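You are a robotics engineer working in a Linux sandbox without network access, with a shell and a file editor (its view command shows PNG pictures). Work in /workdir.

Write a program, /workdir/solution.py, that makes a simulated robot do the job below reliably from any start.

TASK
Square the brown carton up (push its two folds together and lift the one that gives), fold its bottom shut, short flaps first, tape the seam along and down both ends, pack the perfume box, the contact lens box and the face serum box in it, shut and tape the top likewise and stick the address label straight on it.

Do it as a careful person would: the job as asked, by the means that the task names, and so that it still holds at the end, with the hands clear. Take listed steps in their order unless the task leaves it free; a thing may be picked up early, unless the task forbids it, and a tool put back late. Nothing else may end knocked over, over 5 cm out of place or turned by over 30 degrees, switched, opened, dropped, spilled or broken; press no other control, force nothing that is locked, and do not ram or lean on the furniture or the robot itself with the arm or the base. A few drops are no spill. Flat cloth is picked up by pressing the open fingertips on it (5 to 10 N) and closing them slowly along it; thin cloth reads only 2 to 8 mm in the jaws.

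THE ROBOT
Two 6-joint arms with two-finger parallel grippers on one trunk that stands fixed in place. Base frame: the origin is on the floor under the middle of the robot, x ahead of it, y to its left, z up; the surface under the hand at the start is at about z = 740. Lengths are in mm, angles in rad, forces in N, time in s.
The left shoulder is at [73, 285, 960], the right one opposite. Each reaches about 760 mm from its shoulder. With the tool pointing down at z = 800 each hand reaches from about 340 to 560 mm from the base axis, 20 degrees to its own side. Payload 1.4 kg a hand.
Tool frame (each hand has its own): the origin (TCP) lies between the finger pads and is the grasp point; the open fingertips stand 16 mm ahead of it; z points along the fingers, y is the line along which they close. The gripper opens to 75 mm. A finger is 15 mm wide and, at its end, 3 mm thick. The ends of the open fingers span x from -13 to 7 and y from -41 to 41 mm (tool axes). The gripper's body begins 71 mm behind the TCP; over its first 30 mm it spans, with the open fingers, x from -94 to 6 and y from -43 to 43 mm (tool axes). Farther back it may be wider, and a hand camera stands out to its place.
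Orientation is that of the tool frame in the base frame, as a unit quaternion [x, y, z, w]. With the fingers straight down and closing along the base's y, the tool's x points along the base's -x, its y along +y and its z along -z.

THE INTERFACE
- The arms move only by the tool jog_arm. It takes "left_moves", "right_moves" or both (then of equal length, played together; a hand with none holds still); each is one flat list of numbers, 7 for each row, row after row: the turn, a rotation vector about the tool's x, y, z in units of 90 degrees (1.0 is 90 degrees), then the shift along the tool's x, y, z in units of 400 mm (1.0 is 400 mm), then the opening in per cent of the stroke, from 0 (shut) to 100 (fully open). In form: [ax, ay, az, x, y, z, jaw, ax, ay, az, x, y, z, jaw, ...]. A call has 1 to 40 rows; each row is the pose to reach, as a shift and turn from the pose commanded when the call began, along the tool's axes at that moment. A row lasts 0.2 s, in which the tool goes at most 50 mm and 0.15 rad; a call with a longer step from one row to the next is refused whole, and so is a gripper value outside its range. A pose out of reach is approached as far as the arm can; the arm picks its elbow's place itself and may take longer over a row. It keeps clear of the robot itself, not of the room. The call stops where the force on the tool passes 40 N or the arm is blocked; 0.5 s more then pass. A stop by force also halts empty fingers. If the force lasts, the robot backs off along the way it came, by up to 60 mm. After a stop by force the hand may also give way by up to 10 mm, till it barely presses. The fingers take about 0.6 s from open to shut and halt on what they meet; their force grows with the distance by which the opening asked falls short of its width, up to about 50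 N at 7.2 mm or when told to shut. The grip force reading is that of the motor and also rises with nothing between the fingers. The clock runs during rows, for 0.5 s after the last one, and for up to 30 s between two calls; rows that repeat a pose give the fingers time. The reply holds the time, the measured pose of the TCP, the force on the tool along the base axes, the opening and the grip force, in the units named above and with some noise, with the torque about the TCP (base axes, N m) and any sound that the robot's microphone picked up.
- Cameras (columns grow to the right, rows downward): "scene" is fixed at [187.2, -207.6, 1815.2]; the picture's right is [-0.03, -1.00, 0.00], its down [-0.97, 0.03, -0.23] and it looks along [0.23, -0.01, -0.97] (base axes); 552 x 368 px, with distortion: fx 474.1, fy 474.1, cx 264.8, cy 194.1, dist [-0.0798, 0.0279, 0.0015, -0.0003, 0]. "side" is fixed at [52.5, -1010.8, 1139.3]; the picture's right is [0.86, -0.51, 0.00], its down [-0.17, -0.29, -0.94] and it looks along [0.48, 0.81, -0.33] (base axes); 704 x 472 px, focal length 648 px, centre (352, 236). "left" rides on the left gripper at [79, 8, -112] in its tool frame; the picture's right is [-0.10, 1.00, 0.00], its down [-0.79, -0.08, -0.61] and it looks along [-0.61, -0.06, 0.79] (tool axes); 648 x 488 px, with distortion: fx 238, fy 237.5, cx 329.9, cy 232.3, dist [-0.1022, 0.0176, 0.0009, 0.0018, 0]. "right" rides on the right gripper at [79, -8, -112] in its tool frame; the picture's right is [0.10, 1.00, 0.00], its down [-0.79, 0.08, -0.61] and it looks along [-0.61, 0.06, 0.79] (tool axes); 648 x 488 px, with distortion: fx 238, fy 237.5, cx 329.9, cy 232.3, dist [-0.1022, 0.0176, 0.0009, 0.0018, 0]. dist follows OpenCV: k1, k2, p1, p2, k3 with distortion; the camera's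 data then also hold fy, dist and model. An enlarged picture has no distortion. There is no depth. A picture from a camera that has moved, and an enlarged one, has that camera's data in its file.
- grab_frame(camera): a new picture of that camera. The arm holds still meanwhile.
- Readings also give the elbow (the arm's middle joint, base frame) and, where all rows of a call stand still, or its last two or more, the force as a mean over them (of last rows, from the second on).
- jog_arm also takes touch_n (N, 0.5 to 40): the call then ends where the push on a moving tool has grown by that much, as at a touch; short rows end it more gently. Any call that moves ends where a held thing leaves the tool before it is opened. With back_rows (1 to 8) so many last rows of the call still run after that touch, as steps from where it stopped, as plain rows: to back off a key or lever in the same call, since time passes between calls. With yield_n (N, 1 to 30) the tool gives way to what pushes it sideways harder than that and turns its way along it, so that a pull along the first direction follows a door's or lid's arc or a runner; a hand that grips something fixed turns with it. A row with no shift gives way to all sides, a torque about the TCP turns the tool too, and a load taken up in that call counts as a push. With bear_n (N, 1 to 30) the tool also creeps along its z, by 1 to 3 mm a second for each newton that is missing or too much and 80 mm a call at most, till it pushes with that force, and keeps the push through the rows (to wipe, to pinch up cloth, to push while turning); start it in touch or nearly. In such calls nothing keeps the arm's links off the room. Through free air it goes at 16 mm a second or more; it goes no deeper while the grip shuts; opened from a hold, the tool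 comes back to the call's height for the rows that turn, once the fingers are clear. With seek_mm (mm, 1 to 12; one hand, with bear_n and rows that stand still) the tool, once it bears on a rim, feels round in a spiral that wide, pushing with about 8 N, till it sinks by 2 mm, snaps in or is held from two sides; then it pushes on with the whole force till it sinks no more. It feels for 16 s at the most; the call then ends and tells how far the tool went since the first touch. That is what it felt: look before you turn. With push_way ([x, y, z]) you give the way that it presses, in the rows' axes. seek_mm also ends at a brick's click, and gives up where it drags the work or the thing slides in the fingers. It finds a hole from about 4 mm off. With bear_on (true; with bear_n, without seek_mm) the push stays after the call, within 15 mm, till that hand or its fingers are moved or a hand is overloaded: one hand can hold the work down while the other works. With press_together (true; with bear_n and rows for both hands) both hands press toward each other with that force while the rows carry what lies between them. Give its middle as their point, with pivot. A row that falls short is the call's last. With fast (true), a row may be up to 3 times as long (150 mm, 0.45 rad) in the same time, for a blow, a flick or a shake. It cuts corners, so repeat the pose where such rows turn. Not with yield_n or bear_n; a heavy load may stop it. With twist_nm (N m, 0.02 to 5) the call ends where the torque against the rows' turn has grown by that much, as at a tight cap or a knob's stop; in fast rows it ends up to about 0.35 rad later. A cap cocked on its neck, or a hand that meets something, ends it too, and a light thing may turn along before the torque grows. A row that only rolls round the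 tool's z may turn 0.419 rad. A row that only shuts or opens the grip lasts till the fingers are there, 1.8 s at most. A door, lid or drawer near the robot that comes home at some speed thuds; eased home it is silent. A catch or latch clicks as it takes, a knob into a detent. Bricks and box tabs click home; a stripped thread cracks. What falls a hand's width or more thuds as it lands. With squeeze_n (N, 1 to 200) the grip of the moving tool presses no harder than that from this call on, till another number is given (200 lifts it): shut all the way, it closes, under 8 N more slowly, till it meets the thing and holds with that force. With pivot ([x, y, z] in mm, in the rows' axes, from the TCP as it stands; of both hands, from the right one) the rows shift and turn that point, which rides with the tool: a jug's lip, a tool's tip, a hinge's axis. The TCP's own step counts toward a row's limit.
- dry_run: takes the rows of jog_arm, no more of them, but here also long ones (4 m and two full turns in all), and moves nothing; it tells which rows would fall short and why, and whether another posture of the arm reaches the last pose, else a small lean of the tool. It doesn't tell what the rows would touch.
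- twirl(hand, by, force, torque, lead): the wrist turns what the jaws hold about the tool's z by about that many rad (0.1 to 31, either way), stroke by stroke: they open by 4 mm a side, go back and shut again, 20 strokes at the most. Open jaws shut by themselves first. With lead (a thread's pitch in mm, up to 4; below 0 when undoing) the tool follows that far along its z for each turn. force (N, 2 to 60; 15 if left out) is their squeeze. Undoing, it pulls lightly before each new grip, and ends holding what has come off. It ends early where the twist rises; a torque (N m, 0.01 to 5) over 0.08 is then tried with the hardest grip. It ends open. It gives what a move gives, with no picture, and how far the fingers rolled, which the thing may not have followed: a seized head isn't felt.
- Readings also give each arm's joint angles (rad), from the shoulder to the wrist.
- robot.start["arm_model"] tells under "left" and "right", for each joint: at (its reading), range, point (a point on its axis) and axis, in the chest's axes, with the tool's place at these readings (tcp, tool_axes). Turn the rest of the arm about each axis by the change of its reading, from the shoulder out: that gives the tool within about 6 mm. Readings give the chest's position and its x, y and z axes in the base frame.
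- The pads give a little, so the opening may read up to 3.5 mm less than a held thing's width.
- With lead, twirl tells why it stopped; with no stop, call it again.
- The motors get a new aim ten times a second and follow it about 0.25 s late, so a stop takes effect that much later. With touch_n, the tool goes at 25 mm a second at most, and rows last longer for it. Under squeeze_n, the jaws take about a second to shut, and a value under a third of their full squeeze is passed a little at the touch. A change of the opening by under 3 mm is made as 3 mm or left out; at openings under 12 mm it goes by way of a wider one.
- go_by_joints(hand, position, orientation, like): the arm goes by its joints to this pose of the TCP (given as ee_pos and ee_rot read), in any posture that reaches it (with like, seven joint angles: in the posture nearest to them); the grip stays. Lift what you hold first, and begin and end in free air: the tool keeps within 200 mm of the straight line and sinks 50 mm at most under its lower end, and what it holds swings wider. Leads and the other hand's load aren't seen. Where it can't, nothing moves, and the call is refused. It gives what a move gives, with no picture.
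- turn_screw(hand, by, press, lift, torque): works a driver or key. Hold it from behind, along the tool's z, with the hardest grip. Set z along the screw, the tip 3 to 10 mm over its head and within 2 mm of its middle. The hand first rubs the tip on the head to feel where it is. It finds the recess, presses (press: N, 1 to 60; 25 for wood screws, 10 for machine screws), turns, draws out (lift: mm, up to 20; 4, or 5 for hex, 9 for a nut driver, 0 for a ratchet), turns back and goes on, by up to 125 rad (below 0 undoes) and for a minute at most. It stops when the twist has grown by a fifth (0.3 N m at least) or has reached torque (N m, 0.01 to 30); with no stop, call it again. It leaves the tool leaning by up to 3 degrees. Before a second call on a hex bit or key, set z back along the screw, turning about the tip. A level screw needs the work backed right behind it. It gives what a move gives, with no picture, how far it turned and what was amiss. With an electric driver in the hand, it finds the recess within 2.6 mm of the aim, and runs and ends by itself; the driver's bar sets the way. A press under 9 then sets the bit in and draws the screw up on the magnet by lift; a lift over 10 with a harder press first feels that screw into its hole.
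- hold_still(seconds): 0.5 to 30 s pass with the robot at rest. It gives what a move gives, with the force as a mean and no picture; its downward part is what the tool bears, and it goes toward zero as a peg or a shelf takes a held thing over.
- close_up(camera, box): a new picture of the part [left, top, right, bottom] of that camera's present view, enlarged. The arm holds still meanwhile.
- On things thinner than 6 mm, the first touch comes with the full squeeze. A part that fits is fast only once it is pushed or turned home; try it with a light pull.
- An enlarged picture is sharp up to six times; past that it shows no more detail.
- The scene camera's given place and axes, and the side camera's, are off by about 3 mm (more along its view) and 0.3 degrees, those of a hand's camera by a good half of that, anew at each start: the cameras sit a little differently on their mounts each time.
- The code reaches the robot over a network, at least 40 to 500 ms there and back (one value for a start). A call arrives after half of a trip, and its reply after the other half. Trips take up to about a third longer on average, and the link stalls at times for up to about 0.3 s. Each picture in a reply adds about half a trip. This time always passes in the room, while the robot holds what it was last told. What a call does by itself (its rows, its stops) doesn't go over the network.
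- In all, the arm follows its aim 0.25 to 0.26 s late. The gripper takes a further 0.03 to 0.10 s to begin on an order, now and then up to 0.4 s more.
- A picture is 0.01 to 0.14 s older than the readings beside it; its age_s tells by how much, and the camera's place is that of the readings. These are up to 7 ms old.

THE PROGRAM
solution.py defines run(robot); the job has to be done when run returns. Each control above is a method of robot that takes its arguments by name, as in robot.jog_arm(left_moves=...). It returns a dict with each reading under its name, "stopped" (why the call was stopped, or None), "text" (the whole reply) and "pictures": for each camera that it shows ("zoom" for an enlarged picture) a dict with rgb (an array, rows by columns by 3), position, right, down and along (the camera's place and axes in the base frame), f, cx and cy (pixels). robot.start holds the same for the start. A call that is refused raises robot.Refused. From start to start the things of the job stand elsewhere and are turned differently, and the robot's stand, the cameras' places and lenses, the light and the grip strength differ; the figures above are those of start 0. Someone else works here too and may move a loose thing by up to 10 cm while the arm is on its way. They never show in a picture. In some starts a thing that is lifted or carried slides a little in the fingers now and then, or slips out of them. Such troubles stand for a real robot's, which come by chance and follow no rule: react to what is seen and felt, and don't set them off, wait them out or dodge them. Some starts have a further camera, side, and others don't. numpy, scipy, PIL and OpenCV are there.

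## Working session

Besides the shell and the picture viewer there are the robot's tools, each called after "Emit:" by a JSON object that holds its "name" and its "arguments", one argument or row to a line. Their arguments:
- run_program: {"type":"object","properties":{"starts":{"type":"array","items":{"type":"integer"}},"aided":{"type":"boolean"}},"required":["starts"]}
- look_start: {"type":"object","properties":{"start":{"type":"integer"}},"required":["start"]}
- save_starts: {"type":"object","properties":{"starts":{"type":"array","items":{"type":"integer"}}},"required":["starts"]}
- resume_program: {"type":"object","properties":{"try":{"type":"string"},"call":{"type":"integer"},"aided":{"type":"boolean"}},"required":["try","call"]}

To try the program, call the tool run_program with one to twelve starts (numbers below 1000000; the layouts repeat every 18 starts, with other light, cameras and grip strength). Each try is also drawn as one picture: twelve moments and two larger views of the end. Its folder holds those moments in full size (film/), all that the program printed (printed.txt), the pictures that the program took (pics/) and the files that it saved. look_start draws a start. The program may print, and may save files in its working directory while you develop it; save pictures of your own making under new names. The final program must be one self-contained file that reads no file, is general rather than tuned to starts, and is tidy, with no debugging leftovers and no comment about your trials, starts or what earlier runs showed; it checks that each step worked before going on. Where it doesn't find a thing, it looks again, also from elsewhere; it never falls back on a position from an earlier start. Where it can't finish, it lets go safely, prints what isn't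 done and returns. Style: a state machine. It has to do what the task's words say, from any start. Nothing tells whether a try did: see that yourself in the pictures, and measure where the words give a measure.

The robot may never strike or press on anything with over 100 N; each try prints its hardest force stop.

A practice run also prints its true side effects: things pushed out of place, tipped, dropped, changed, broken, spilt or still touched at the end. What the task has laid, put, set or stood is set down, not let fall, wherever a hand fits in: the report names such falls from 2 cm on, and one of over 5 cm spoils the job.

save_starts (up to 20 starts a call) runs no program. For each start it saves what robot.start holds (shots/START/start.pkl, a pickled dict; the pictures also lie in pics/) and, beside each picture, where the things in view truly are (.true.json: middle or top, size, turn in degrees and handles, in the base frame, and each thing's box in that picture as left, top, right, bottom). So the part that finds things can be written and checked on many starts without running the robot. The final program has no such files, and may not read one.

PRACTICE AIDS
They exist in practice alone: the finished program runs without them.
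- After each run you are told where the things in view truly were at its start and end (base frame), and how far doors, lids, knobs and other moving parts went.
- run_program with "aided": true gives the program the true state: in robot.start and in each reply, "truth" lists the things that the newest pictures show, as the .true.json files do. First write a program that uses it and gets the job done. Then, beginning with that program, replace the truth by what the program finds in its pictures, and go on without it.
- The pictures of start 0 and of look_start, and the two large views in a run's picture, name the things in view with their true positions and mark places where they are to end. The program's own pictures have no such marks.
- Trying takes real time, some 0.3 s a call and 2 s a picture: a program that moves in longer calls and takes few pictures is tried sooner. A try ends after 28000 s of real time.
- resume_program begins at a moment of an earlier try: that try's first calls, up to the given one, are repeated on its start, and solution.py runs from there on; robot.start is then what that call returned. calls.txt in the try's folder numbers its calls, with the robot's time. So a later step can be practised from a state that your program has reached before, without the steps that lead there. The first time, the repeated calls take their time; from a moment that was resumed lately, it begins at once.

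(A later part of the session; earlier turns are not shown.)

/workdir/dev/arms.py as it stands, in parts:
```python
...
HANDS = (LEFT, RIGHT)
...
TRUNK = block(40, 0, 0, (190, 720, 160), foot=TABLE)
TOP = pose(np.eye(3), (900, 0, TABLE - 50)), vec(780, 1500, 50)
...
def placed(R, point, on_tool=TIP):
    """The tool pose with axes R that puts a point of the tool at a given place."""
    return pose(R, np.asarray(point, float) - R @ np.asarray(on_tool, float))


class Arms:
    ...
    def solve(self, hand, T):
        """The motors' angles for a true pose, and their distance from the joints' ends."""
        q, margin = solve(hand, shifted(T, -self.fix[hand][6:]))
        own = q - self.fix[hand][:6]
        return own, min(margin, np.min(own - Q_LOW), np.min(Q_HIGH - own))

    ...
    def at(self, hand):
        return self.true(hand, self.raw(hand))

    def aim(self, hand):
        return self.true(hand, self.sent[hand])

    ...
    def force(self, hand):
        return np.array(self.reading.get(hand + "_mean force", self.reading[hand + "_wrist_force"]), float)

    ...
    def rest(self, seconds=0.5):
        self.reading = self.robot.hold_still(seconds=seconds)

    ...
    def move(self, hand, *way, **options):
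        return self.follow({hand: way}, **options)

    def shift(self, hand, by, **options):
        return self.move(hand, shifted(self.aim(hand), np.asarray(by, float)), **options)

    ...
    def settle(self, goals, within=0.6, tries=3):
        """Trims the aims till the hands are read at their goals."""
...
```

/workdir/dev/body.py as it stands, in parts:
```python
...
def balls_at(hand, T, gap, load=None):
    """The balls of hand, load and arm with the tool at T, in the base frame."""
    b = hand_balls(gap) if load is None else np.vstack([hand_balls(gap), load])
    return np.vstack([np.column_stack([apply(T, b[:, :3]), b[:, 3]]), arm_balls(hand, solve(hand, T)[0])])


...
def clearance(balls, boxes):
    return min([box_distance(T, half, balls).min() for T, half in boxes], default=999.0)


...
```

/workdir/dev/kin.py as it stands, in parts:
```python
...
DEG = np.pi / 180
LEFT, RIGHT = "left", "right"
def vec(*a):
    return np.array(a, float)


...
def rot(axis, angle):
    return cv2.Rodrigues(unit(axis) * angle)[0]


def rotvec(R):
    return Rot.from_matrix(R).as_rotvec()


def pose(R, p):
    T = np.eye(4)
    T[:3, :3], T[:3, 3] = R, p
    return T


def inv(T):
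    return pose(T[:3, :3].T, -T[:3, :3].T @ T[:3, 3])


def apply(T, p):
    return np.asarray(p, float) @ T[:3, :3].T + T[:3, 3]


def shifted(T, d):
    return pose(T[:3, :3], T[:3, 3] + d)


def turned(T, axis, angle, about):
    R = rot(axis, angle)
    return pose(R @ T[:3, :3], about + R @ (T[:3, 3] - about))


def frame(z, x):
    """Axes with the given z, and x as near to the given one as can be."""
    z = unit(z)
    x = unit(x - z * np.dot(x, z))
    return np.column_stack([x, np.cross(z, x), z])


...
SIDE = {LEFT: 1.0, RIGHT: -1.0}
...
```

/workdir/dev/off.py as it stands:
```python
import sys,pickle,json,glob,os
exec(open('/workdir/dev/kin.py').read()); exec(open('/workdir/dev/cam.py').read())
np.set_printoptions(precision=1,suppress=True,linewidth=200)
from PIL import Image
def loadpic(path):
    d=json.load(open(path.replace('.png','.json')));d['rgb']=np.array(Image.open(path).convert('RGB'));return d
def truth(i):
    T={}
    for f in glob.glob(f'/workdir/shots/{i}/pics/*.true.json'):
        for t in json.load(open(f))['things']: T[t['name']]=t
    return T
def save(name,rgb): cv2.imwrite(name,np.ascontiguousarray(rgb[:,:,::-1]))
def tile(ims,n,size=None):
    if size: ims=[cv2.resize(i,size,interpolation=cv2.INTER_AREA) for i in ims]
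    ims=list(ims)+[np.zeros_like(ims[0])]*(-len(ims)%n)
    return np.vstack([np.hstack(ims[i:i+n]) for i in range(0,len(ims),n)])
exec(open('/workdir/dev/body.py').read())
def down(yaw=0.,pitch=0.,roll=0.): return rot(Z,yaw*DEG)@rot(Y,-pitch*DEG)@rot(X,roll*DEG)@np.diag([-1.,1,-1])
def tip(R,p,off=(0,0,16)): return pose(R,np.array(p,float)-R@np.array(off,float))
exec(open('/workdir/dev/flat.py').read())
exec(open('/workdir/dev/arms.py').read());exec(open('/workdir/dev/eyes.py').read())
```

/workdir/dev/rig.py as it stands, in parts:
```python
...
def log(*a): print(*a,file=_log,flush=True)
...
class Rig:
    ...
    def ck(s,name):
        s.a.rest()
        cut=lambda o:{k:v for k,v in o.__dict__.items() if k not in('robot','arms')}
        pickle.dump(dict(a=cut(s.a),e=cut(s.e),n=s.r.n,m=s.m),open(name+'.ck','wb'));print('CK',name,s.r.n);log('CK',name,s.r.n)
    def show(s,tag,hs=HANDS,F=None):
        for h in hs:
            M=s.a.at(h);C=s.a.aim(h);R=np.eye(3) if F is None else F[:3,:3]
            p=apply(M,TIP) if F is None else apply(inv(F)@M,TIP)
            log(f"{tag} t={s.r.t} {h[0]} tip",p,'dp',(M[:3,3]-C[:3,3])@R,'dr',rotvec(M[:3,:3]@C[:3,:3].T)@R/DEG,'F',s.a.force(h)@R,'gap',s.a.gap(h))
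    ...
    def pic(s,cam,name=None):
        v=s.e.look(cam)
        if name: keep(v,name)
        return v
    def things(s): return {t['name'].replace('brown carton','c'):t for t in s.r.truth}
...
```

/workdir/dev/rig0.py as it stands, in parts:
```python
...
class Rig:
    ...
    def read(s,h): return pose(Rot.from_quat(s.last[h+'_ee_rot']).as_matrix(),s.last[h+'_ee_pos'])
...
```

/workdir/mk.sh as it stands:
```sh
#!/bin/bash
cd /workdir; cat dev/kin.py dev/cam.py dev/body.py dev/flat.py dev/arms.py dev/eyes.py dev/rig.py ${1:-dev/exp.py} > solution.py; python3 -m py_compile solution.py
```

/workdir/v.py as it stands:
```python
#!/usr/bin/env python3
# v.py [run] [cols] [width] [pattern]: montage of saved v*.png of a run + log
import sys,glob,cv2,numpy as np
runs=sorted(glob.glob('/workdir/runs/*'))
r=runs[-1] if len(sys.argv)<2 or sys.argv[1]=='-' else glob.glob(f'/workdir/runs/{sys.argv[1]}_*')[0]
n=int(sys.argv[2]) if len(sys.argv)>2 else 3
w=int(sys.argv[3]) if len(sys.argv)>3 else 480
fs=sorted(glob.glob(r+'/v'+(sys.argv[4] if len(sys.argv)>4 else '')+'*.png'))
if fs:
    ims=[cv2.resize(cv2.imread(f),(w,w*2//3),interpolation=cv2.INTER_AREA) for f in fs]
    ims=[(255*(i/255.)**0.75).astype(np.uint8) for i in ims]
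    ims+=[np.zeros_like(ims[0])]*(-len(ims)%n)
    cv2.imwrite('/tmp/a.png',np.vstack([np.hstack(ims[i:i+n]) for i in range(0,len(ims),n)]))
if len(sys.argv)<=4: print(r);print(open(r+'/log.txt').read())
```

```bash
cd /workdir && ./v.py - 3 400
```

```text
/workdir/runs/014_start8
push t=94.9 l tip [-96.6 -23.3   1.5] dp [-8.6 -6.1 -0.3] dr [-1.7  1.8 -0.1] F [-6.9  2.6 13.1] gap 0.0
push t=94.9 r tip [261.7 -22.2   9.4] dp [18.6  7.4 -9.8] dr [ 2.  -5.1  1.7] F [ 3.  -1.6  0.3] gap 0.0
pushed carton None None None bb=0 bw=178 fb=0 ft=0 lb=0 lt=0 lw=2 rb=-0 rt=-0 rw=2
10.3 4.5 [376.0, -291.0, 745.0] [334.0, -85.0, 749.0]
lifted carton None None None bb=0 bw=178 fb=0 ft=0 lb=0 lt=0 lw=2 rb=-0 rt=-0 rw=2
push t=103.8 l tip [-95.1 -22.7   0.9] dp [-21.1 -14.8  -5.2] dr [-3.9  4.9 -1.5] F [-16.1  -1.4  17.8] gap 0.0
push t=103.8 r tip [261.  -19.7   9.9] dp [ 31.6   9.6 -15.9] dr [ 3.4 -8.8  3.7] F [ 7.  -3.2  1.1] gap 0.0
pushed carton None None None bb=0 bw=178 fb=0 ft=0 lb=0 lt=0 lw=2 rb=-0 rt=-0 rw=2
10.3 4.5 [378.0, -291.0, 745.0] [335.0, -85.0, 749.0]
lifted carton None None None bb=0 bw=175 fb=0 ft=0 lb=0 lt=0 lw=5 rb=-0 rt=-0 rw=5
lift t=106.7 l tip [-94.5 -22.2   1.1] dp [-20.6 -17.   -6.7] dr [-4.2  4.8 -1.5] F [-13.8   0.5  15.1] gap 0.0
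lift t=106.7 r tip [260.6 -23.4  33.6] dp [ 31.    4.3 -18. ] dr [ 2.3 -8.6  3.6] F [11.4  0.5 -2.9] gap 0.0
CK c 94
```

View /tmp/a.png

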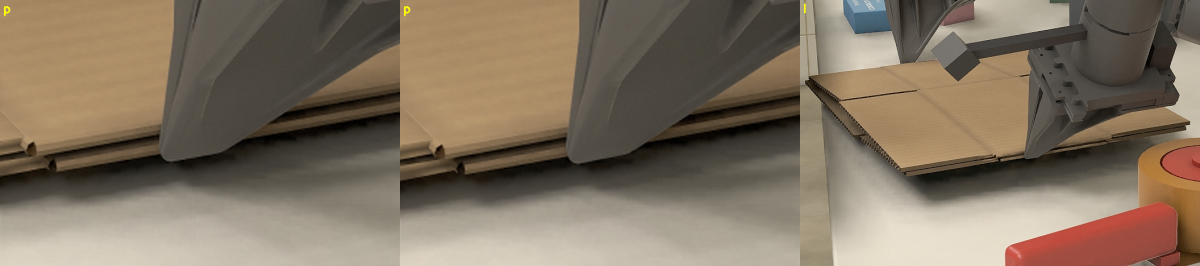

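```bash
cd /workdir && cat > dev/exp.py <<'E'
def run(robot):
    g=Rig(robot,('014','c'))
    a=g.a;C=g.m['C'];h=RIGHT
    edge=vec(-1.5,3,16)
    def state(tag):
        g.r.grab_frame(camera='scene');T=g.things()
        th=[t['now'] for k,t in T.items() if k in('c left wall','c right wall')]+[180-t['now'] for k,t in T.items() if k=='c back wall']
        fz=[t['centre'][2] for k,t in T.items() if k.startswith('c front')]
        p=apply(inv(C)@a.at(h),edge);q=apply(inv(C)@a.aim(h),edge)
        log(tag,g.r.t,th[:1],fz[:1],'p',p,'dp',p-q,'dr',rotvec(a.at(h)[:3,:3]@a.aim(h)[:3,:3].T)@C[:3,:3]/DEG,'F',a.force(h)@C[:3,:3]);return th[0]
    state('0');a.rest(3);state('rest')
    def step(dz,dp):
        p=apply(inv(C)@a.at(h),edge);q=apply(inv(C)@a.aim(h),edge)
        a.shift(h,dz*Z+(p[0]-dp-q[0])*C[:3,0],speed=40)
    for dp in(36,41,46,52):
        step(0,dp);th=state('push')
        if th>8: break
    for i in range(6): step(10,30 if i<2 else 22);th=state('up')
    g.pic('side','a');g.ck('d')
    for i in range(7): step(9,20);th=state('up')
    g.pic('side','b');g.ck('e')
    for i in range(5):
        a.shift(h,(8*C[:3,0]),speed=40);state('back')
    a.shift(h,(30*C[:3,0]),speed=40);state('back');a.rest(5);state('rest');g.pic('side','c');g.show('end',F=C)
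E
./mk.sh
```

```text
(no output)
```

Emit:
{"name": "resume_program", "arguments": {
  "try": "014_start8",
  "call": 94,
  "aided": true
}}

```text
start 8: the program crashed; ended at 133 s after 39 calls; force stops 0; side effects: none; picture: runs/015_start8/film.png
truly, at the start (base frame, mm): brown carton middle [340.0, -108.0, 742.0], turned -79.0 degrees; perfume box middle [357.0, 194.0, 758.0], turned 119.0 degrees; brown carton inside top [296.0, -117.0, 818.0], turned -79.0 degrees; contact lens box middle [272.0, 184.0, 753.0], turned 95.0 degrees; face serum box middle [526.0, 264.0, 757.0], turned -100.0 degrees; address label middle [535.0, 101.0, 815.0], turned -118.0 degrees; brown carton left wall middle [334.0, -79.0, 748.0], turned to 2.0 degrees (shut 90.0, open 0.0); brown carton left bottom flap middle [251.0, -96.0, 748.0], turned to 0.0 degrees (shut 90.0, open 0.0); brown carton front bottom flap middle [253.0, -126.0, 742.0], turned to 0.0 degrees (shut 90.0, open 0.0); brown carton left top flap middle [417.0, -62.0, 748.0], turned to 0.0 degrees (shut 90.0, open 0.0); brown carton back wall middle [370.0, -255.0, 751.0], turned to 178.0 degrees (shut 90.0, open 0.0); brown carton front top flap middle [427.0, -91.0, 742.0], turned to 0.0 degrees (shut 90.0, open 0.0); brown carton back bottom flap middle [283.0, -273.0, 751.0], turned to 0.0 degrees (shut 90.0, open 0.0); brown carton right wall middle [376.0, -285.0, 744.0], turned to 2.0 degrees (shut 90.0, open 0.0); brown carton right bottom flap middle [293.0, -302.0, 744.0], turned to -0.0 degrees (shut 90.0, open 0.0); brown carton back top flap middle [457.0, -238.0, 751.0], turned to 0.0 degrees (shut 90.0, open 0.0)
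truly, at the end (base frame, mm): brown carton middle [347.0, -135.0, 742.0], turned -79.0 degrees; perfume box middle [357.0, 194.0, 758.0], turned 119.0 degrees; brown carton inside top [303.0, -143.0, 819.0], turned -79.0 degrees; contact lens box middle [272.0, 184.0, 753.0], turned 95.0 degrees; face serum box middle [526.0, 264.0, 757.0], turned -100.0 degrees; address label middle [535.0, 101.0, 815.0], turned -118.0 degrees; brown carton left wall middle [341.0, -105.0, 748.0], turned to 2.0 degrees (shut 90.0, open 0.0); brown carton left bottom flap middle [258.0, -121.0, 748.0], turned to 0.2 degrees (shut 90.0, open 0.0); brown carton left top flap middle [425.0, -89.0, 748.0], turned to 0.2 degrees (shut 90.0, open 0.0); brown carton front bottom flap middle [260.0, -151.0, 742.0], turned to -0.0 degrees (shut 90.0, open 0.0); brown carton front top flap middle [434.0, -118.0, 742.0], turned to 0.0 degrees (shut 90.0, open 0.0); brown carton right wall middle [381.0, -312.0, 744.0], turned to 2.0 degrees (shut 90.0, open 0.0); brown carton back wall middle [375.0, -282.0, 751.0], turned to 178.0 degrees (shut 90.0, open 0.0); brown carton right bottom flap middle [297.0, -327.0, 744.0], turned to 0.1 degrees (shut 90.0, open 0.0); brown carton back bottom flap middle [288.0, -298.0, 751.0], turned to 0.3 degrees (shut 90.0, open 0.0); brown carton right top flap middle [464.0, -296.0, 744.0], turned to 0.0 degrees (shut 90.0, open 0.0)
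truly, parts that move: brown carton left wall turns from 90 (shut) to 0 (open) degrees: 2 at the start, 2 to 9.8 on the way, 2 at the end; brown carton left bottom flap turns from 90 (shut) to 0 (open) degrees: 0 at the start, 0 to 0.2 on the way, 0.2 at the end; brown carton front bottom flap turns from 90 (shut) to 0 (open) degrees: 0 at the start, 0 to 0 on the way, -0 at the end; brown carton left top flap turns from 90 (shut) to 0 (open) degrees: 0 at the start, 0 to 0.2 on the way, 0.2 at the end; brown carton back wall turns from 90 (shut) to 0 (open) degrees: 178 at the start, 170.3 to 178 on the way, 178 at the end; brown carton front top flap turns from 90 (shut) to 0 (open) degrees: 0 at the start, 0 to 0 on the way, 0 at the end; brown carton back bottom flap turns from 90 (shut) to 0 (open) degrees: 0 at the start, 0 to 0.3 on the way, 0.3 at the end; brown carton right wall turns from 90 (shut) to 0 (open) degrees: 2 at the start, 2 to 9.8 on the way, 2 at the end
CK d 113
CK e 129
Traceback (most recent call last):
  File "solution.py", line 788, in run
    a.shift(h,(8*C[:3,0]),speed=40);state('back')
    ~~~~~~~^^^^^^^^^^^^^^^^^^^^^^^^
  File "solution.py", line 519, in shift
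    return self.move(hand, shifted(self.aim(hand), np.asarray(by, float)), **options)
           ~~~~~~~~~^^^^^^^^^^^^^^^^^^^^^^^^^^^^^^^^^^^^^^^^^^^^^^^^^^^^^^^^^^^^^^^^^
  File "solution.py", line 516, in move
    return self.follow({hand: way}, **options)
           ~~~~~~~~~~~^^^^^^^^^^^^^^^^^^^^^^^^
  File "solution.py", line 513, in follow
    return self.play(paths, jaws, **options)
           ~~~~~~~~~^^^^^^^^^^^^^^^^^^^^^^^^
  File "solution.py", line 478, in play
    raise Trouble(f"the {hand} hand can't reach that far")
<run_path>.Trouble: the right hand can't reach that far
```

```bash
cd /workdir && ./v.py - 3 480
```

```text
/workdir/runs/015_start8
0 0 [4.8] [747.0] p [258.  -21.8  35.1] dp [ 32.7   4.1 -19.6] dr [ 2.3 -8.6  3.6] F [10.4  0.7 -2.2]
rest 112.0 [4.8] [747.0] p [258.1 -21.8  35.2] dp [ 32.8   4.2 -19.5] dr [ 2.3 -8.6  3.6] F [11.  1. -2.]
push 113.0 [9.2] [743.0] p [256.9 -21.1  34.7] dp [ 34.8   4.9 -20. ] dr [ 2.8 -9.1  4.1] F [11.3 -0.9 -0.1]
up 114.2 [9.8] [746.0] p [256.9 -22.8  46.5] dp [ 30.1   3.2 -18.2] dr [ 1.8 -8.1  3.7] F [11.4  3.9 -2.7]
up 115.4 [9.7] [749.0] p [255.3 -23.9  56.5] dp [ 28.4   2.1 -18.2] dr [ 1.7 -7.6  3.5] F [ 8.9  1.3 -1.4]
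up 116.6 [9.7] [754.0] p [253.8 -26.7  70.9] dp [ 20.5  -0.7 -13.8] dr [ 0.8 -5.8  2.6] F [ 4.7  0.2 -1.3]
up 117.8 [9.6] [756.0] p [251.  -26.1  82.3] dp [ 19.2  -0.2 -12.4] dr [ 0.9 -5.   2.3] F [ 8.1  1.1 -1.7]
up 119.0 [9.6] [759.0] p [248.8 -25.4  91.7] dp [ 19.8   0.6 -13. ] dr [ 1.2 -5.3  2.6] F [ 7.1  0.5 -1.2]
up 120.2 [9.6] [762.0] p [246.2 -26.1 101.5] dp [ 19.4  -0.1 -13.2] dr [ 1.1 -5.   2.6] F [ 8.   0.1 -1.5]
CK d 113
up 122.7 [9.3] [765.0] p [243.4 -26.1 112.4] dp [ 17.3  -0.1 -11.3] dr [ 0.8 -4.5  2.4] F [ 6.6 -1.  -0.9]
up 123.9 [9.3] [768.0] p [240.4 -26.5 121.7] dp [ 17.   -0.5 -11. ] dr [ 0.9 -4.4  2.2] F [ 6.8  0.3 -0.3]
up 125.1 [9.3] [771.0] p [236.9 -25.9 131.3] dp [ 16.5   0.1 -10.4] dr [ 0.9 -4.3  2.2] F [ 8.6 -0.1 -1.4]
up 126.3 [9.3] [774.0] p [233.1 -27.7 140.9] dp [16.3 -1.7 -9.8] dr [ 0.5 -4.   2.2] F [ 7.1  0.6 -1.6]
up 127.5 [9.3] [777.0] p [229.4 -27.  150.1] dp [16.2 -1.  -9.6] dr [ 0.6 -4.   2.1] F [ 6.8  0.5 -0.2]
up 128.7 [9.3] [780.0] p [225.1 -26.6 159.6] dp [15.7 -0.6 -9.1] dr [ 0.6 -3.9  2. ] F [6.8 1.4 0.4]
up 129.9 [9.3] [782.0] p [220.8 -26.7 168.5] dp [15.7 -0.8 -9.2] dr [ 0.6 -3.9  2. ] F [ 7.5 -0.4  0.2]
CK e 129
back 132.2 [2.0] [742.0] p [216.2 -27.  176. ] dp [ 3.1 -1.  -1.7] dr [-0.1 -0.9  0.6] F [-0.1  3.  -0.1]
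back 133.2 [2.0] [742.0] p [221.2 -25.4 177.5] dp [ 0.1  0.5 -0.2] dr [-0.1 -0.3 -0. ] F [-3.4 -5.  -1.6]
```

View /tmp/a.png

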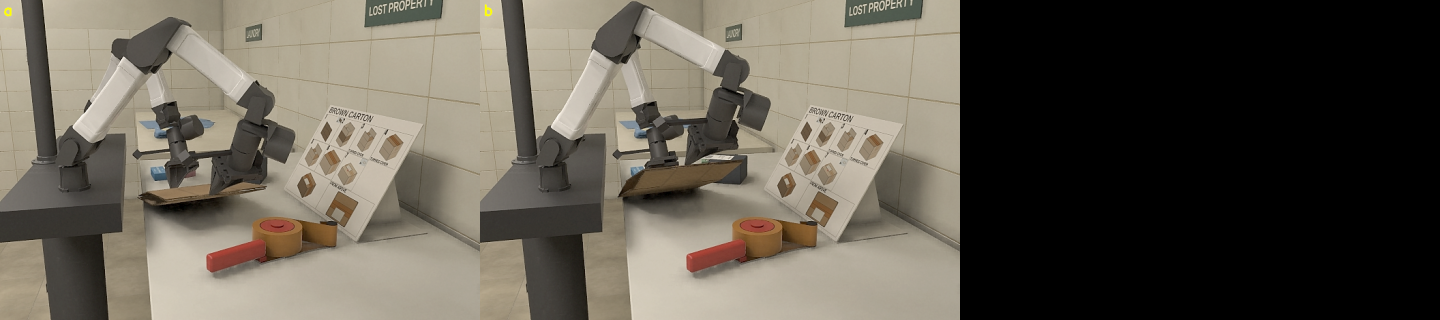

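```bash
cd /workdir && cat > dev/exp.py <<'E'
def run(robot):
    g=Rig(robot,('014','c'))
    a=g.a;C=g.m['C'];h=RIGHT
    edge=vec(-1.5,3,16)
    def state(tag):
        g.r.grab_frame(camera='scene');T=g.things()
        th=[t['now'] for k,t in T.items() if k in('c left wall','c right wall')]+[180-t['now'] for k,t in T.items() if k=='c back wall']+[0]
        fz=[t['centre'][2] for k,t in T.items() if k.startswith('c front')]
        p=apply(inv(C)@a.at(h),edge);q=apply(inv(C)@a.aim(h),edge)
        log(tag,th[:1],fz[:1],'p',p,'dp',p-q,'dr',rotvec(a.at(h)[:3,:3]@a.aim(h)[:3,:3].T)@C[:3,:3]/DEG,'F',a.force(h)@C[:3,:3],round(a.solve(h,a.aim(h))[1],2));return th[0],(fz+[742])[0]
    def step(dz,dp,pitch=0):
        p=apply(inv(C)@a.at(h),edge);q=apply(inv(C)@a.aim(h),edge)
        T=shifted(a.aim(h),dz*Z+(p[0]-dp-q[0])*C[:3,0])
        a.move(h,turned(T,C[:3,0],pitch*DEG,apply(T,edge)),speed=40)
    dp=40
    for i in range(26):
        th,fz=state('up')
        if th>88: break
        if fz>743: dp+=3;step(0,dp)
        else:
            dp-=2;step(10 if th<45 else 6,dp,1.0 if th>20 else 0)
        if i==10: g.pic('side','a')
    g.pic('side','b');g.ck('e')
    for i in range(8):
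        T=shifted(a.aim(h),8*C[:3,0]);a.move(h,T,speed=40);state('back')
    a.rest(5);state('rest');g.pic('side','c');g.show('end',F=C)
E
./mk.sh
```

```text
(no output)
```

Emit:
{"name": "resume_program", "arguments": {
  "try": "014_start8",
  "call": 94,
  "aided": true
}}

```text
start 8: the program ran to its end; ended at 143 s after 53 calls; force stops 0; side effects: lp carton left is still touched; picture: runs/016_start8/film.png
truly, at the start (base frame, mm): brown carton middle [340.0, -108.0, 742.0], turned -79.0 degrees; perfume box middle [357.0, 194.0, 758.0], turned 119.0 degrees; brown carton inside top [296.0, -117.0, 818.0], turned -79.0 degrees; contact lens box middle [272.0, 184.0, 753.0], turned 95.0 degrees; face serum box middle [526.0, 264.0, 757.0], turned -100.0 degrees; address label middle [535.0, 101.0, 815.0], turned -118.0 degrees; brown carton left wall middle [334.0, -79.0, 748.0], turned to 2.0 degrees (shut 90.0, open 0.0); brown carton left bottom flap middle [251.0, -96.0, 748.0], turned to 0.0 degrees (shut 90.0, open 0.0); brown carton front bottom flap middle [253.0, -126.0, 742.0], turned to 0.0 degrees (shut 90.0, open 0.0); brown carton left top flap middle [417.0, -62.0, 748.0], turned to 0.0 degrees (shut 90.0, open 0.0); brown carton back wall middle [370.0, -255.0, 751.0], turned to 178.0 degrees (shut 90.0, open 0.0); brown carton front top flap middle [427.0, -91.0, 742.0], turned to 0.0 degrees (shut 90.0, open 0.0); brown carton back bottom flap middle [283.0, -273.0, 751.0], turned to 0.0 degrees (shut 90.0, open 0.0); brown carton right wall middle [376.0, -285.0, 744.0], turned to 2.0 degrees (shut 90.0, open 0.0); brown carton right bottom flap middle [293.0, -302.0, 744.0], turned to -0.0 degrees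 (shut 90.0, open 0.0); brown carton back top flap middle [457.0, -238.0, 751.0], turned to 0.0 degrees (shut 90.0, open 0.0)
truly, at the end (base frame, mm): brown carton middle [350.0, -137.0, 744.0], turned -82.0 degrees; perfume box middle [357.0, 194.0, 758.0], turned 119.0 degrees; brown carton inside top [306.0, -145.0, 821.0], turned -82.0 degrees; contact lens box middle [272.0, 184.0, 753.0], turned 95.0 degrees; face serum box middle [526.0, 264.0, 757.0], turned -100.0 degrees; address label middle [535.0, 101.0, 815.0], turned -118.0 degrees; brown carton left wall middle [344.0, -93.0, 795.0], turned to 37.4 degrees (shut 90.0, open 0.0); brown carton back wall middle [366.0, -258.0, 836.0], turned to 142.6 degrees (shut 90.0, open 0.0); brown carton left bottom flap middle [259.0, -104.0, 795.0], turned to 0.0 degrees (shut 90.0, open 0.0); brown carton back bottom flap middle [278.0, -270.0, 836.0], turned to 0.0 degrees (shut 90.0, open 0.0); brown carton right wall middle [372.0, -303.0, 786.0], turned to 37.4 degrees (shut 90.0, open 0.0); brown carton left top flap middle [428.0, -81.0, 795.0], turned to 0.0 degrees (shut 90.0, open 0.0); brown carton back top flap middle [454.0, -246.0, 836.0], turned to 0.0 degrees (shut 90.0, open 0.0); brown carton front bottom flap middle [262.0, -149.0, 745.0], turned to 0.5 degrees (shut 90.0, open 0.0); brown carton right bottom flap middle [288.0, -314.0, 786.0], turned to -0.0 degrees (shut 90.0, open 0.0); brown carton front top flap middle [438.0, -125.0, 745.0], turned to 0.2 degrees (shut 90.0, open 0.0)
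truly, parts that move: brown carton left wall turns from 90 (shut) to 0 (open) degrees: 2 at the start, 2 to 92.1 on the way, 37.4 at the end; brown carton left bottom flap turns from 90 (shut) to 0 (open) degrees: 0 at the start, 0 to 0 on the way, 0 at the end; brown carton front bottom flap turns from 90 (shut) to 0 (open) degrees: 0 at the start, 0 to 0.5 on the way, 0.5 at the end; brown carton left top flap turns from 90 (shut) to 0 (open) degrees: 0 at the start, 0 to 0 on the way, 0 at the end; brown carton back wall turns from 90 (shut) to 0 (open) degrees: 178 at the start, 87.9 to 178 on the way, 142.6 at the end; brown carton front top flap turns from 90 (shut) to 0 (open) degrees: 0 at the start, 0 to 0.2 on the way, 0.2 at the end; brown carton back bottom flap turns from 90 (shut) to 0 (open) degrees: 0 at the start, 0 to 0 on the way, 0 at the end; brown carton right wall turns from 90 (shut) to 0 (open) degrees: 2 at the start, 2 to 92.1 on the way, 37.4 at the end
CK e 128
```

```bash
cd /workdir && ./v.py - 3 480
```

```text
/workdir/runs/016_start8
up [4.8] [747.0] p [258.  -21.8  35.1] dp [ 32.7   4.1 -19.6] dr [ 2.3 -8.6  3.6] F [10.4  0.7 -2.2] 0.4
up [10.7] [742.0] p [255.7 -19.   32.9] dp [ 40.7   7.  -21.8] dr [  4.  -10.4   4.5] F [18.2  1.9  1.2] 0.43
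up [14.5] [742.0] p [253.5 -19.   42.8] dp [ 38.8   7.  -21.9] dr [  3.5 -10.2   4.6] F [13.4  0.1 -2. ] 0.4
up [18.8] [742.0] p [250.7 -21.6  53.9] dp [ 36.2   4.4 -20.8] dr [ 2.8 -9.6  4.3] F [12.   1.6 -0.9] 0.37
up [22.8] [742.0] p [246.2 -23.1  65.8] dp [ 32.5   2.8 -18.9] dr [ 2.6 -8.9  3.9] F [13.1  0.5  0.2] 0.34
up [28.4] [742.0] p [240.3 -23.6  78.9] dp [ 29.    2.4 -15.8] dr [ 2.1 -7.5  3.3] F [12.5  2.7  0.8] 0.33
up [33.7] [742.0] p [233.5 -24.6  90. ] dp [ 26.2   1.4 -14.7] dr [ 1.6 -7.3  3. ] F [10.8  0.7  1.5] 0.33
up [39.9] [742.0] p [224.5 -24.8 103.1] dp [ 22.    1.1 -11.6] dr [ 1.1 -6.1  2.3] F [12.1  5.4  2.7] 0.32
up [45.8] [742.0] p [214.4 -25.3 114.6] dp [ 18.9   0.7 -10.1] dr [ 1.  -4.9  1.9] F [11.   2.9  4. ] 0.32
up [51.8] [742.0] p [203.1 -25.9 124.7] dp [15.7  0.  -6. ] dr [ 0.7 -4.4  1.4] F [12.1  3.3  8.6] 0.34
up [57.3] [742.0] p [191.7 -26.9 133.2] dp [13.6 -1.  -3.5] dr [ 0.5 -3.7  1.2] F [11.7  0.9  9.9] 0.36
up [65.2] [743.0] p [176.1 -26.  142.9] dp [7.5 0.  0.2] dr [ 0.5 -1.7  0.3] F [10.1  3.3 10.1] 0.38
up [73.1] [743.0] p [157.8 -25.5 151.2] dp [2.7 0.5 2.5] dr [-0.1 -0.  -0.1] F [5.9 2.6 4.7] 0.41
up [80.2] [743.0] p [140.1 -25.8 156. ] dp [1.2 0.1 1.3] dr [ 0.   0.1 -0.2] F [5.9 4.6 2.7] 0.44
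up [85.0] [744.0] p [126.5 -25.8 160. ] dp [ 3.4  0.2 -0.7] dr [ 0.2 -0.5  0.4] F [ 3.8  3.1 -0.2] 0.48
up [92.1] [743.0] p [109.3 -26.2 159.2] dp [ 2.8 -0.3 -1.5] dr [-0.1 -0.5  0.4] F [2.7 2.3 1.7] 0.53
CK e 128
back [89.7] [744.0] p [115.7 -26.  160.1] dp [ 1.2 -0.1 -0.6] dr [-0.1 -0.5 -0. ] F [-1.5 -3.1 -1.1] 0.51
back [86.5] [744.0] p [123.7 -25.9 159.9] dp [ 1.2  0.  -0.8] dr [-0.1 -0.4 -0. ] F [-1.5 -3.8 -0.4] 0.48
back [83.4] [745.0] p [131.5 -25.5 160.2] dp [ 1.   0.4 -0.5] dr [ 0.1 -0.4 -0.1] F [-2.5 -4.1 -0.5] 0.46
back [80.1] [745.0] p [139.7 -25.2 159.8] dp [ 1.2  0.7 -0.9] dr [ 0.2 -0.4 -0.1] F [-2.  -4.6  0.4] 0.44
back [76.2] [746.0] p [147.7 -25.5 161. ] dp [1.2 0.4 0.3] dr [ 0.2 -0.2 -0.1] F [-2.1 -4.2  0. ] 0.42
back [73.1] [747.0] p [154.8 -24.5 159.9] dp [ 0.3  1.4 -0.8] dr [ 0.3 -0.2 -0.2] F [-2.5 -4.2 -0.8] 0.39
back [38.1] [744.0] p [162.  -25.1 161.6] dp [-0.5  0.8  0.9] dr [ 0.   0.  -0.3] F [-3.1 -4.  -0.8] 0.37
back [37.4] [745.0] p [169.8 -25.1 161. ] dp [-0.7  0.9  0.3] dr [ 0.1  0.2 -0.3] F [-3.7 -4.6 -0.2] 0.35
rest [37.4] [745.0] p [170.1 -24.7 161.2] dp [-0.4  1.3  0.5] dr [ 0.2  0.2 -0.4] F [-2.7 -2.7 -0.1] 0.35
end t=142.8 l tip [-74.7  -7.2   8.3] dp [-1.7 -3.  -0.3] dr [-0.5  0.5 -0.7] F [-3.6 -1.6  3.2] gap 0.0
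end t=142.8 r tip [172.3 -26.1 159.1] dp [-0.4  1.1  0.4] dr [ 0.2  0.2 -0.4] F [-2.7 -2.7 -0.1] gap 0.0
```

View /tmp/a.png

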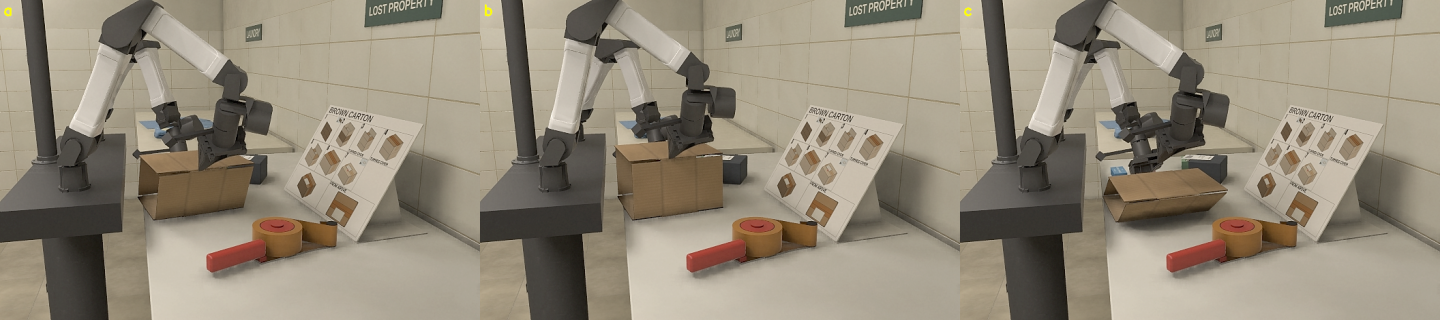

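```bash
cd /workdir
cat > dev/carton.py <<'E'

# ---------------------------------------------------------------- the opened carton

LONG, WIDE, BOARD, FLAP = 210.0, 150.0, 3.6, 76.8
BOTTOM, LID = -1, 1
WALL_HALF, FLAP_HALF = (50.4, 46.8), (102.5, 72.0)
HALF = vec(LONG / 2 + BOARD, WALL_HALF[0] + BOARD / 2, WIDE / 2 + BOARD)


class Carton:
    """Pose and shape. Its frame: origin in the middle, x along the long walls, y toward the lid, z from wall 0 to wall 2.

    Walls 0 and 2 are the long ones, 1 (at +x) and 3 the short ones. skew is the angle between walls 0 and 3;
    flaps[end][wall] is 0 in line with the wall and 90 degrees when shut.
    """

    def __init__(self, T, skew=np.pi / 2, flaps=None):
        self.T, self.skew = T, skew
        self.flaps = {end: np.zeros(4) if flaps is None else np.array(flaps[end], float) for end in (BOTTOM, LID)}

    def copy(self, T=None):
        return Carton(self.T if T is None else T, self.skew, self.flaps)

    def wall(self, i):
        """The middle of a wall's board, its direction round the carton and its outward normal, in the carton's frame."""
        slant = vec(np.cos(self.skew), 0, np.sin(self.skew))
        along = (X, slant, -X, -slant)[i]
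        out = vec(along[2], 0, -along[0])
        middle = (-WIDE / 2 * slant, LONG / 2 * X, WIDE / 2 * slant, -LONG / 2 * X)[i]
        return middle + BOARD / 2 * out, along, out

    def flap(self, end, i, angle=None):
        """The middle of a flap's crease, the crease's direction, the flap's direction and its outer normal."""
        middle, along, out = self.wall(i)
        a = self.flaps[end][i] if angle is None else angle
        return (middle + end * WALL_HALF[i % 2] * Y, along,
                end * Y * np.cos(a) - out * np.sin(a), out * np.cos(a) + end * Y * np.sin(a))

    def panels(self):
        """Walls, bottom flaps and lid flaps as boxes in the base frame."""
        boxes = []
        for i in range(4):
            middle, along, out = self.wall(i)
            boxes.append((pose(np.column_stack([along, np.cross(out, along), out]), middle),
                          vec((LONG, WIDE)[i % 2] / 2, WALL_HALF[i % 2], BOARD / 2)))
        for end in (BOTTOM, LID):
            for i in range(4):
                crease, along, way, out = self.flap(end, i)
                boxes.append((pose(np.column_stack([along, np.cross(out, along), out]), crease + way * FLAP / 2),
                              vec(FLAP_HALF[i % 2], FLAP / 2, BOARD / 2)))
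        return [(self.T @ T, half) for T, half in boxes]
E
cat >> dev/rig.py <<'E'
    def carton(s,tag=None,cams=('scene','side')):
        """true carton state from the aid"""
        T={}
        for c in cams: s.r.grab_frame(camera=c);T.update(s.things())
        s.seen=T
        K=s.m['K'].copy() if 'K' in s.m else Carton(np.eye(4))
        N=('front','right','back','left')
        th=[T[k]['now'] for k in('c left wall','c right wall') if k in T]+[180-T[k]['now'] for k in('c back wall',) if k in T]
        if th: K.skew=np.mean(th)*DEG
        names=['c']+[f'c {n} wall' for n in N[1:]];miss=[]
        for end,w in((BOTTOM,'bottom'),(LID,'top')):
            for i,n in enumerate(N):
                k=f'c {n} {w} flap';names.append(k)
                if k in T: K.flaps[end][i]=T[k]['now']*DEG
                else: miss.append(n[0]+w[0])
        P=[(b[0][:3,3],T[k]['centre']) for b,k in zip(K.copy(np.eye(4)).panels(),names) if k in T]
        A,B=(np.array(x,float) for x in zip(*P));R=Rot.align_vectors(B-B.mean(0),A-A.mean(0))[0].as_matrix()
        K.T=pose(R,B.mean(0)-R@A.mean(0));err=np.abs(apply(K.T,A)-B).max();s.m['K']=K
        if tag is not None: log(f'{tag} t={s.r.t} at',K.T[:3,3],'x',np.round(R[:,0]*100).astype(int),'y',np.round(R[:,1]*100).astype(int),f'skew {K.skew/DEG:.0f} B',np.round(K.flaps[BOTTOM]/DEG).astype(int),'L',np.round(K.flaps[LID]/DEG).astype(int),f'e{err:.0f}',' '.join(miss))
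        return K
E
sed -i 's#dev/flat.py dev/arms.py#dev/flat.py dev/carton.py dev/arms.py#' mk.sh
sed -i 's/^_m=types.*/_m=types.ModuleType("sol");sys.modules["sol"]=_m\nfor _c in(View,Carton): setattr(_m,_c.__name__,_c);_c.__module__="sol"/' dev/rig.py
echo "exec(open('/workdir/dev/carton.py').read())" >> dev/off.py
cat > dev/exp.py <<'E'
def run(robot):
    g=Rig(robot,('016','e'))
    a=g.a;C=g.m['C'];h=RIGHT;u=C[:3,0]
    K=g.carton('start')
    a.shift(h,-3*Z,speed=20)
    a.move(LEFT,shifted(a.at(LEFT),-15*u+6*Z),shifted(a.at(LEFT),-70*u+30*Z),shifted(a.at(LEFT),-160*u+220*Z));K=g.carton('left off')
    def arc(th0,th1,T0,press):
        return [shifted(T0,(150-press)*(np.cos(t)*u+np.sin(t)*Z)-150*(np.cos(th0)*u+np.sin(th0)*Z)) for t in np.linspace(th0,th1,12)[1:]]
    first=True
    for th1 in(120,140,155,170):
        if not first:
            p=apply(K.T,K.wall(2)[0]+vec(80,0,1.8))
            T=placed(down(np.arctan2(C[1,1],C[0,1])/DEG,10,10),p+15*Z);a.move(h,shifted(T,20*Z),T);a.settle({h:T});a.shift(h,-15*Z,speed=30)
        a.move(h,*arc(K.skew,th1*DEG,a.aim(h),0 if first else 4),speed=50);first=False
        K=g.carton('held');g.show('held',[h],C);a.rest(1);g.pic('side',str(th1))
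        a.move(h,*[shifted(a.aim(h),z*Z) for z in (20,170+740-a.at(h)[2,3]+16)],speed=40)
        K=g.carton('free');a.rest(5);K=g.carton('later')
        if K.skew>85*DEG: break
        if K.skew<60*DEG: break
    g.ck('f')
E
./mk.sh
```

```text
(no output)
```

Emit:
{"name": "resume_program", "arguments": {
  "try": "016_start8",
  "call": 128,
  "aided": true
}}

```text
start 8: the program ran to its end; ended at 170 s after 34 calls; force stops 0; side effects: none; picture: runs/017_start8/film.png
truly, at the start (base frame, mm): brown carton middle [340.0, -108.0, 742.0], turned -79.0 degrees; perfume box middle [357.0, 194.0, 758.0], turned 119.0 degrees; brown carton inside top [296.0, -117.0, 818.0], turned -79.0 degrees; contact lens box middle [272.0, 184.0, 753.0], turned 95.0 degrees; face serum box middle [526.0, 264.0, 757.0], turned -100.0 degrees; address label middle [535.0, 101.0, 815.0], turned -118.0 degrees; brown carton left wall middle [334.0, -79.0, 748.0], turned to 2.0 degrees (shut 90.0, open 0.0); brown carton left bottom flap middle [251.0, -96.0, 748.0], turned to 0.0 degrees (shut 90.0, open 0.0); brown carton front bottom flap middle [253.0, -126.0, 742.0], turned to 0.0 degrees (shut 90.0, open 0.0); brown carton left top flap middle [417.0, -62.0, 748.0], turned to 0.0 degrees (shut 90.0, open 0.0); brown carton back wall middle [370.0, -255.0, 751.0], turned to 178.0 degrees (shut 90.0, open 0.0); brown carton front top flap middle [427.0, -91.0, 742.0], turned to 0.0 degrees (shut 90.0, open 0.0); brown carton back bottom flap middle [283.0, -273.0, 751.0], turned to 0.0 degrees (shut 90.0, open 0.0); brown carton right wall middle [376.0, -285.0, 744.0], turned to 2.0 degrees (shut 90.0, open 0.0); brown carton right bottom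 flap middle [293.0, -302.0, 744.0], turned to -0.0 degrees (shut 90.0, open 0.0); brown carton back top flap middle [457.0, -238.0, 751.0], turned to 0.0 degrees (shut 90.0, open 0.0)
truly, at the end (base frame, mm): brown carton middle [323.0, 42.0, 742.0], turned -95.0 degrees; perfume box middle [357.0, 196.0, 758.0], turned 120.0 degrees; brown carton inside top [278.0, 46.0, 818.0], turned -95.0 degrees; contact lens box middle [275.0, 202.0, 753.0], turned 91.0 degrees; face serum box middle [526.0, 264.0, 757.0], turned -100.0 degrees; address label middle [535.0, 101.0, 815.0], turned -118.0 degrees; brown carton back wall middle [312.0, -70.0, 844.0], turned to 139.1 degrees (shut 90.0, open 0.0); brown carton back bottom flap middle [224.0, -62.0, 844.0], turned to 0.0 degrees (shut 90.0, open 0.0); brown carton back top flap middle [401.0, -79.0, 844.0], turned to 0.0 degrees (shut 90.0, open 0.0); brown carton right wall middle [308.0, -120.0, 791.0], turned to 40.9 degrees (shut 90.0, open 0.0); brown carton right bottom flap middle [223.0, -112.0, 791.0], turned to -0.0 degrees (shut 90.0, open 0.0); brown carton left bottom flap middle [243.0, 99.0, 794.0], turned to 0.0 degrees (shut 90.0, open 0.0); brown carton left wall middle [327.0, 92.0, 794.0], turned to 40.9 degrees (shut 90.0, open 0.0); brown carton right top flap middle [392.0, -128.0, 791.0], turned to -0.0 degrees (shut 90.0, open 0.0); brown carton front bottom flap middle [234.0, 50.0, 742.0], turned to 0.5 degrees (shut 90.0, open 0.0); brown carton left top flap middle [412.0, 84.0, 794.0], turned to 0.0 degrees (shut 90.0, open 0.0)
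truly, parts that move: brown carton left wall turns from 90 (shut) to 0 (open) degrees: 2 at the start, 2 to 119.6 on the way, 40.9 at the end; brown carton left bottom flap turns from 90 (shut) to 0 (open) degrees: 0 at the start, 0 to 0 on the way, 0 at the end; brown carton front bottom flap turns from 90 (shut) to 0 (open) degrees: 0 at the start, 0 to 0.5 on the way, 0.5 at the end; brown carton left top flap turns from 90 (shut) to 0 (open) degrees: 0 at the start, 0 to 0 on the way, 0 at the end; brown carton back wall turns from 90 (shut) to 0 (open) degrees: 178 at the start, 60.4 to 178 on the way, 139.1 at the end; brown carton front top flap turns from 90 (shut) to 0 (open) degrees: 0 at the start, 0 to 0 on the way, 0 at the end; brown carton back bottom flap turns from 90 (shut) to 0 (open) degrees: 0 at the start, 0 to 0 on the way, 0 at the end; brown carton right wall turns from 90 (shut) to 0 (open) degrees: 2 at the start, 2 to 119.6 on the way, 40.9 at the end
CK f 162
```

```bash
cd /workdir && ./v.py - 3 480
```

```text
/workdir/runs/017_start8
start t=0 at [ 337.3 -116.5  820. ] x [ 17 -99  -1] y [99 17  0] skew 92 B [0 0 0 0] L [0 0 0 0] e1 
left off t=133.3 at [ 337.2 -115.   818.7] x [ 17 -99   0] y [99 17  0] skew 92 B [0 0 0 0] L [0 0 0 0] e1 lt
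held t=136.0 at [330.8 -78.3 809. ] x [ 17 -99   0] y [99 17  0] skew 120 B [0 0 0 0] L [0 0 0 0] e1 lt
held t=136.0 r tip [ 37.5 -28.3 138.8] dp [-2.1 -0.8  3. ] dr [-0.2  0.9  0.3] F [1.2 0.7 3.8] gap 0.0
free t=140.1 at [326.5 -95.5 812. ] x [   2 -100    0] y [100   2   0] skew 65 B [0 0 0 0] L [0 0 0 0] e1 ft
later t=146.0 at [326.5 -95.5 812. ] x [   2 -100    0] y [100   2   0] skew 65 B [0 0 0 0] L [0 0 0 0] e1 ft
held t=157.1 at [317.1 -17.3 788.5] x [  -9 -100    0] y [100  -9   0] skew 36 B [0 0 0 0] L [0 0 0 0] e0 lt
held t=157.1 r tip [-77.3 -35.2 101.6] dp [ 3.  -2.3 -0. ] dr [-0.5 -0.5  0.6] F [ 2.1 -1.9  2.4] gap 0.0
free t=162.0 at [317.5 -14.2 792.7] x [  -9 -100    0] y [100  -9   0] skew 41 B [0 0 0 0] L [0 0 0 0] e1 ft
later t=168.0 at [317.5 -14.2 792.7] x [  -9 -100    0] y [100  -9   0] skew 41 B [0 0 0 0] L [0 0 0 0] e1 ft
CK f 162
```

```bash
cd /workdir
cat > /tmp/k1.py <<'E'
exec(open('/workdir/dev/off.py').read())
def flip_pose(h,centre,yaw,e_ang,beta,lift,half=108.6):
    u=rot(Z,yaw*DEG)@(-Y);fw=np.cross(Z,u);n=u*SIDE[h]
    e=fw*np.cos(e_ang*DEG)-Z*np.sin(e_ang*DEG)
    z=n*np.cos(beta*DEG)+e*np.sin(beta*DEG)
    return placed(frame(z,e),centre+lift*Z-n*half,(-1.5,0,16))
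for cx,cy in((330,-110),(400,-110),(450,-110),(330,-220),(400,-220),(400,0)):
  for beta in(20,30):
    s=''
    for e0 in(10,20,30,40):
        m=[];low=[]
        for z0,z1 in((90,127),(127,85),(80,60)):
          for t in np.linspace(0,1,7):
            for h in HANDS:
                T=flip_pose(h,vec(cx,cy,740),0,e0+90*t,beta,z0+(z1-z0)*t+70*np.sin(np.pi*t))
                m.append(solve(h,T)[1]);b=balls_at(h,T,75);low.append((clearance(b,[TOP]),clearance(b,[TRUNK])))
        s+=f' | e0={e0} m={min(m[0::2]):.2f},{min(m[1::2]):.2f} low={np.min(low,0).round()}'
    print(cx,cy,beta,s)
E
python3 /tmp/k1.py
```

```text
330 -110 20  | e0=10 m=-0.67,-0.97 low=[ 3. -4.] | e0=20 m=-0.51,-0.95 low=[4. 1.] | e0=30 m=-0.32,-1.06 low=[7. 8.] | e0=40 m=-0.11,-0.85 low=[10. 18.]
330 -110 30  | e0=10 m=-0.65,-0.50 low=[ 23. -33.] | e0=20 m=-0.44,-0.14 low=[ 31. -16.] | e0=30 m=-0.19,-0.14 low=[31. -7.] | e0=40 m=0.09,-0.14 low=[31. 12.]
400 -110 20  | e0=10 m=-0.37,-0.51 low=[ 3. 59.] | e0=20 m=-0.21,-0.50 low=[ 4. 64.] | e0=30 m=-0.02,-0.50 low=[ 7. 72.] | e0=40 m=0.17,-0.45 low=[10. 83.]
400 -110 30  | e0=10 m=-0.38,-0.33 low=[23. 29.] | e0=20 m=-0.17,0.08 low=[31. 44.] | e0=30 m=0.07,-0.11 low=[31. 55.] | e0=40 m=0.32,-0.29 low=[31. 72.]
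450 -110 20  | e0=10 m=-0.18,-0.26 low=[  3. 105.] | e0=20 m=-0.02,-0.26 low=[  4. 108.] | e0=30 m=0.16,-0.36 low=[  7. 116.] | e0=40 m=0.24,-0.57 low=[ 10. 128.]
450 -110 30  | e0=10 m=-0.20,-0.15 low=[23. 77.] | e0=20 m=0.01,-0.06 low=[31. 90.] | e0=30 m=0.23,-0.30 low=[ 31. 101.] | e0=40 m=0.32,-0.62 low=[ 31. 119.]
330 -220 20  | e0=10 m=-0.28,-0.96 low=[ 3. 11.] | e0=20 m=-0.15,-1.06 low=[ 4. 15.] | e0=30 m=-0.00,-1.01 low=[ 7. 22.] | e0=40 m=0.14,-0.96 low=[10. 31.]
330 -220 30  | e0=10 m=-0.22,-0.96 low=[23. -7.] | e0=20 m=-0.04,-1.07 low=[31. -2.] | e0=30 m=0.15,-0.99 low=[31.  6.] | e0=40 m=0.34,-0.96 low=[31. 23.]
400 -220 20  | e0=10 m=-0.10,-1.06 low=[ 3. 67.] | e0=20 m=0.03,-0.96 low=[ 4. 71.] | e0=30 m=0.17,-1.01 low=[ 7. 79.] | e0=40 m=0.31,-1.06 low=[10. 92.]
400 -220 30  | e0=10 m=-0.07,-0.98 low=[23. 48.] | e0=20 m=0.11,-1.08 low=[31. 54.] | e0=30 m=0.29,-0.97 low=[31. 66.] | e0=40 m=0.41,-0.98 low=[31. 82.]
400 0 20  | e0=10 m=-0.49,-0.49 low=[ 3. 50.] | e0=20 m=-0.24,-0.24 low=[ 4. 56.] | e0=30 m=0.04,0.04 low=[ 7. 66.] | e0=40 m=0.22,0.22 low=[10. 83.]
400 0 30  | e0=10 m=-0.59,-0.59 low=[23. 26.] | e0=20 m=-0.31,-0.31 low=[31. 33.] | e0=30 m=0.02,0.02 low=[31. 46.] | e0=40 m=0.09,0.09 low=[31. 69.]
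```

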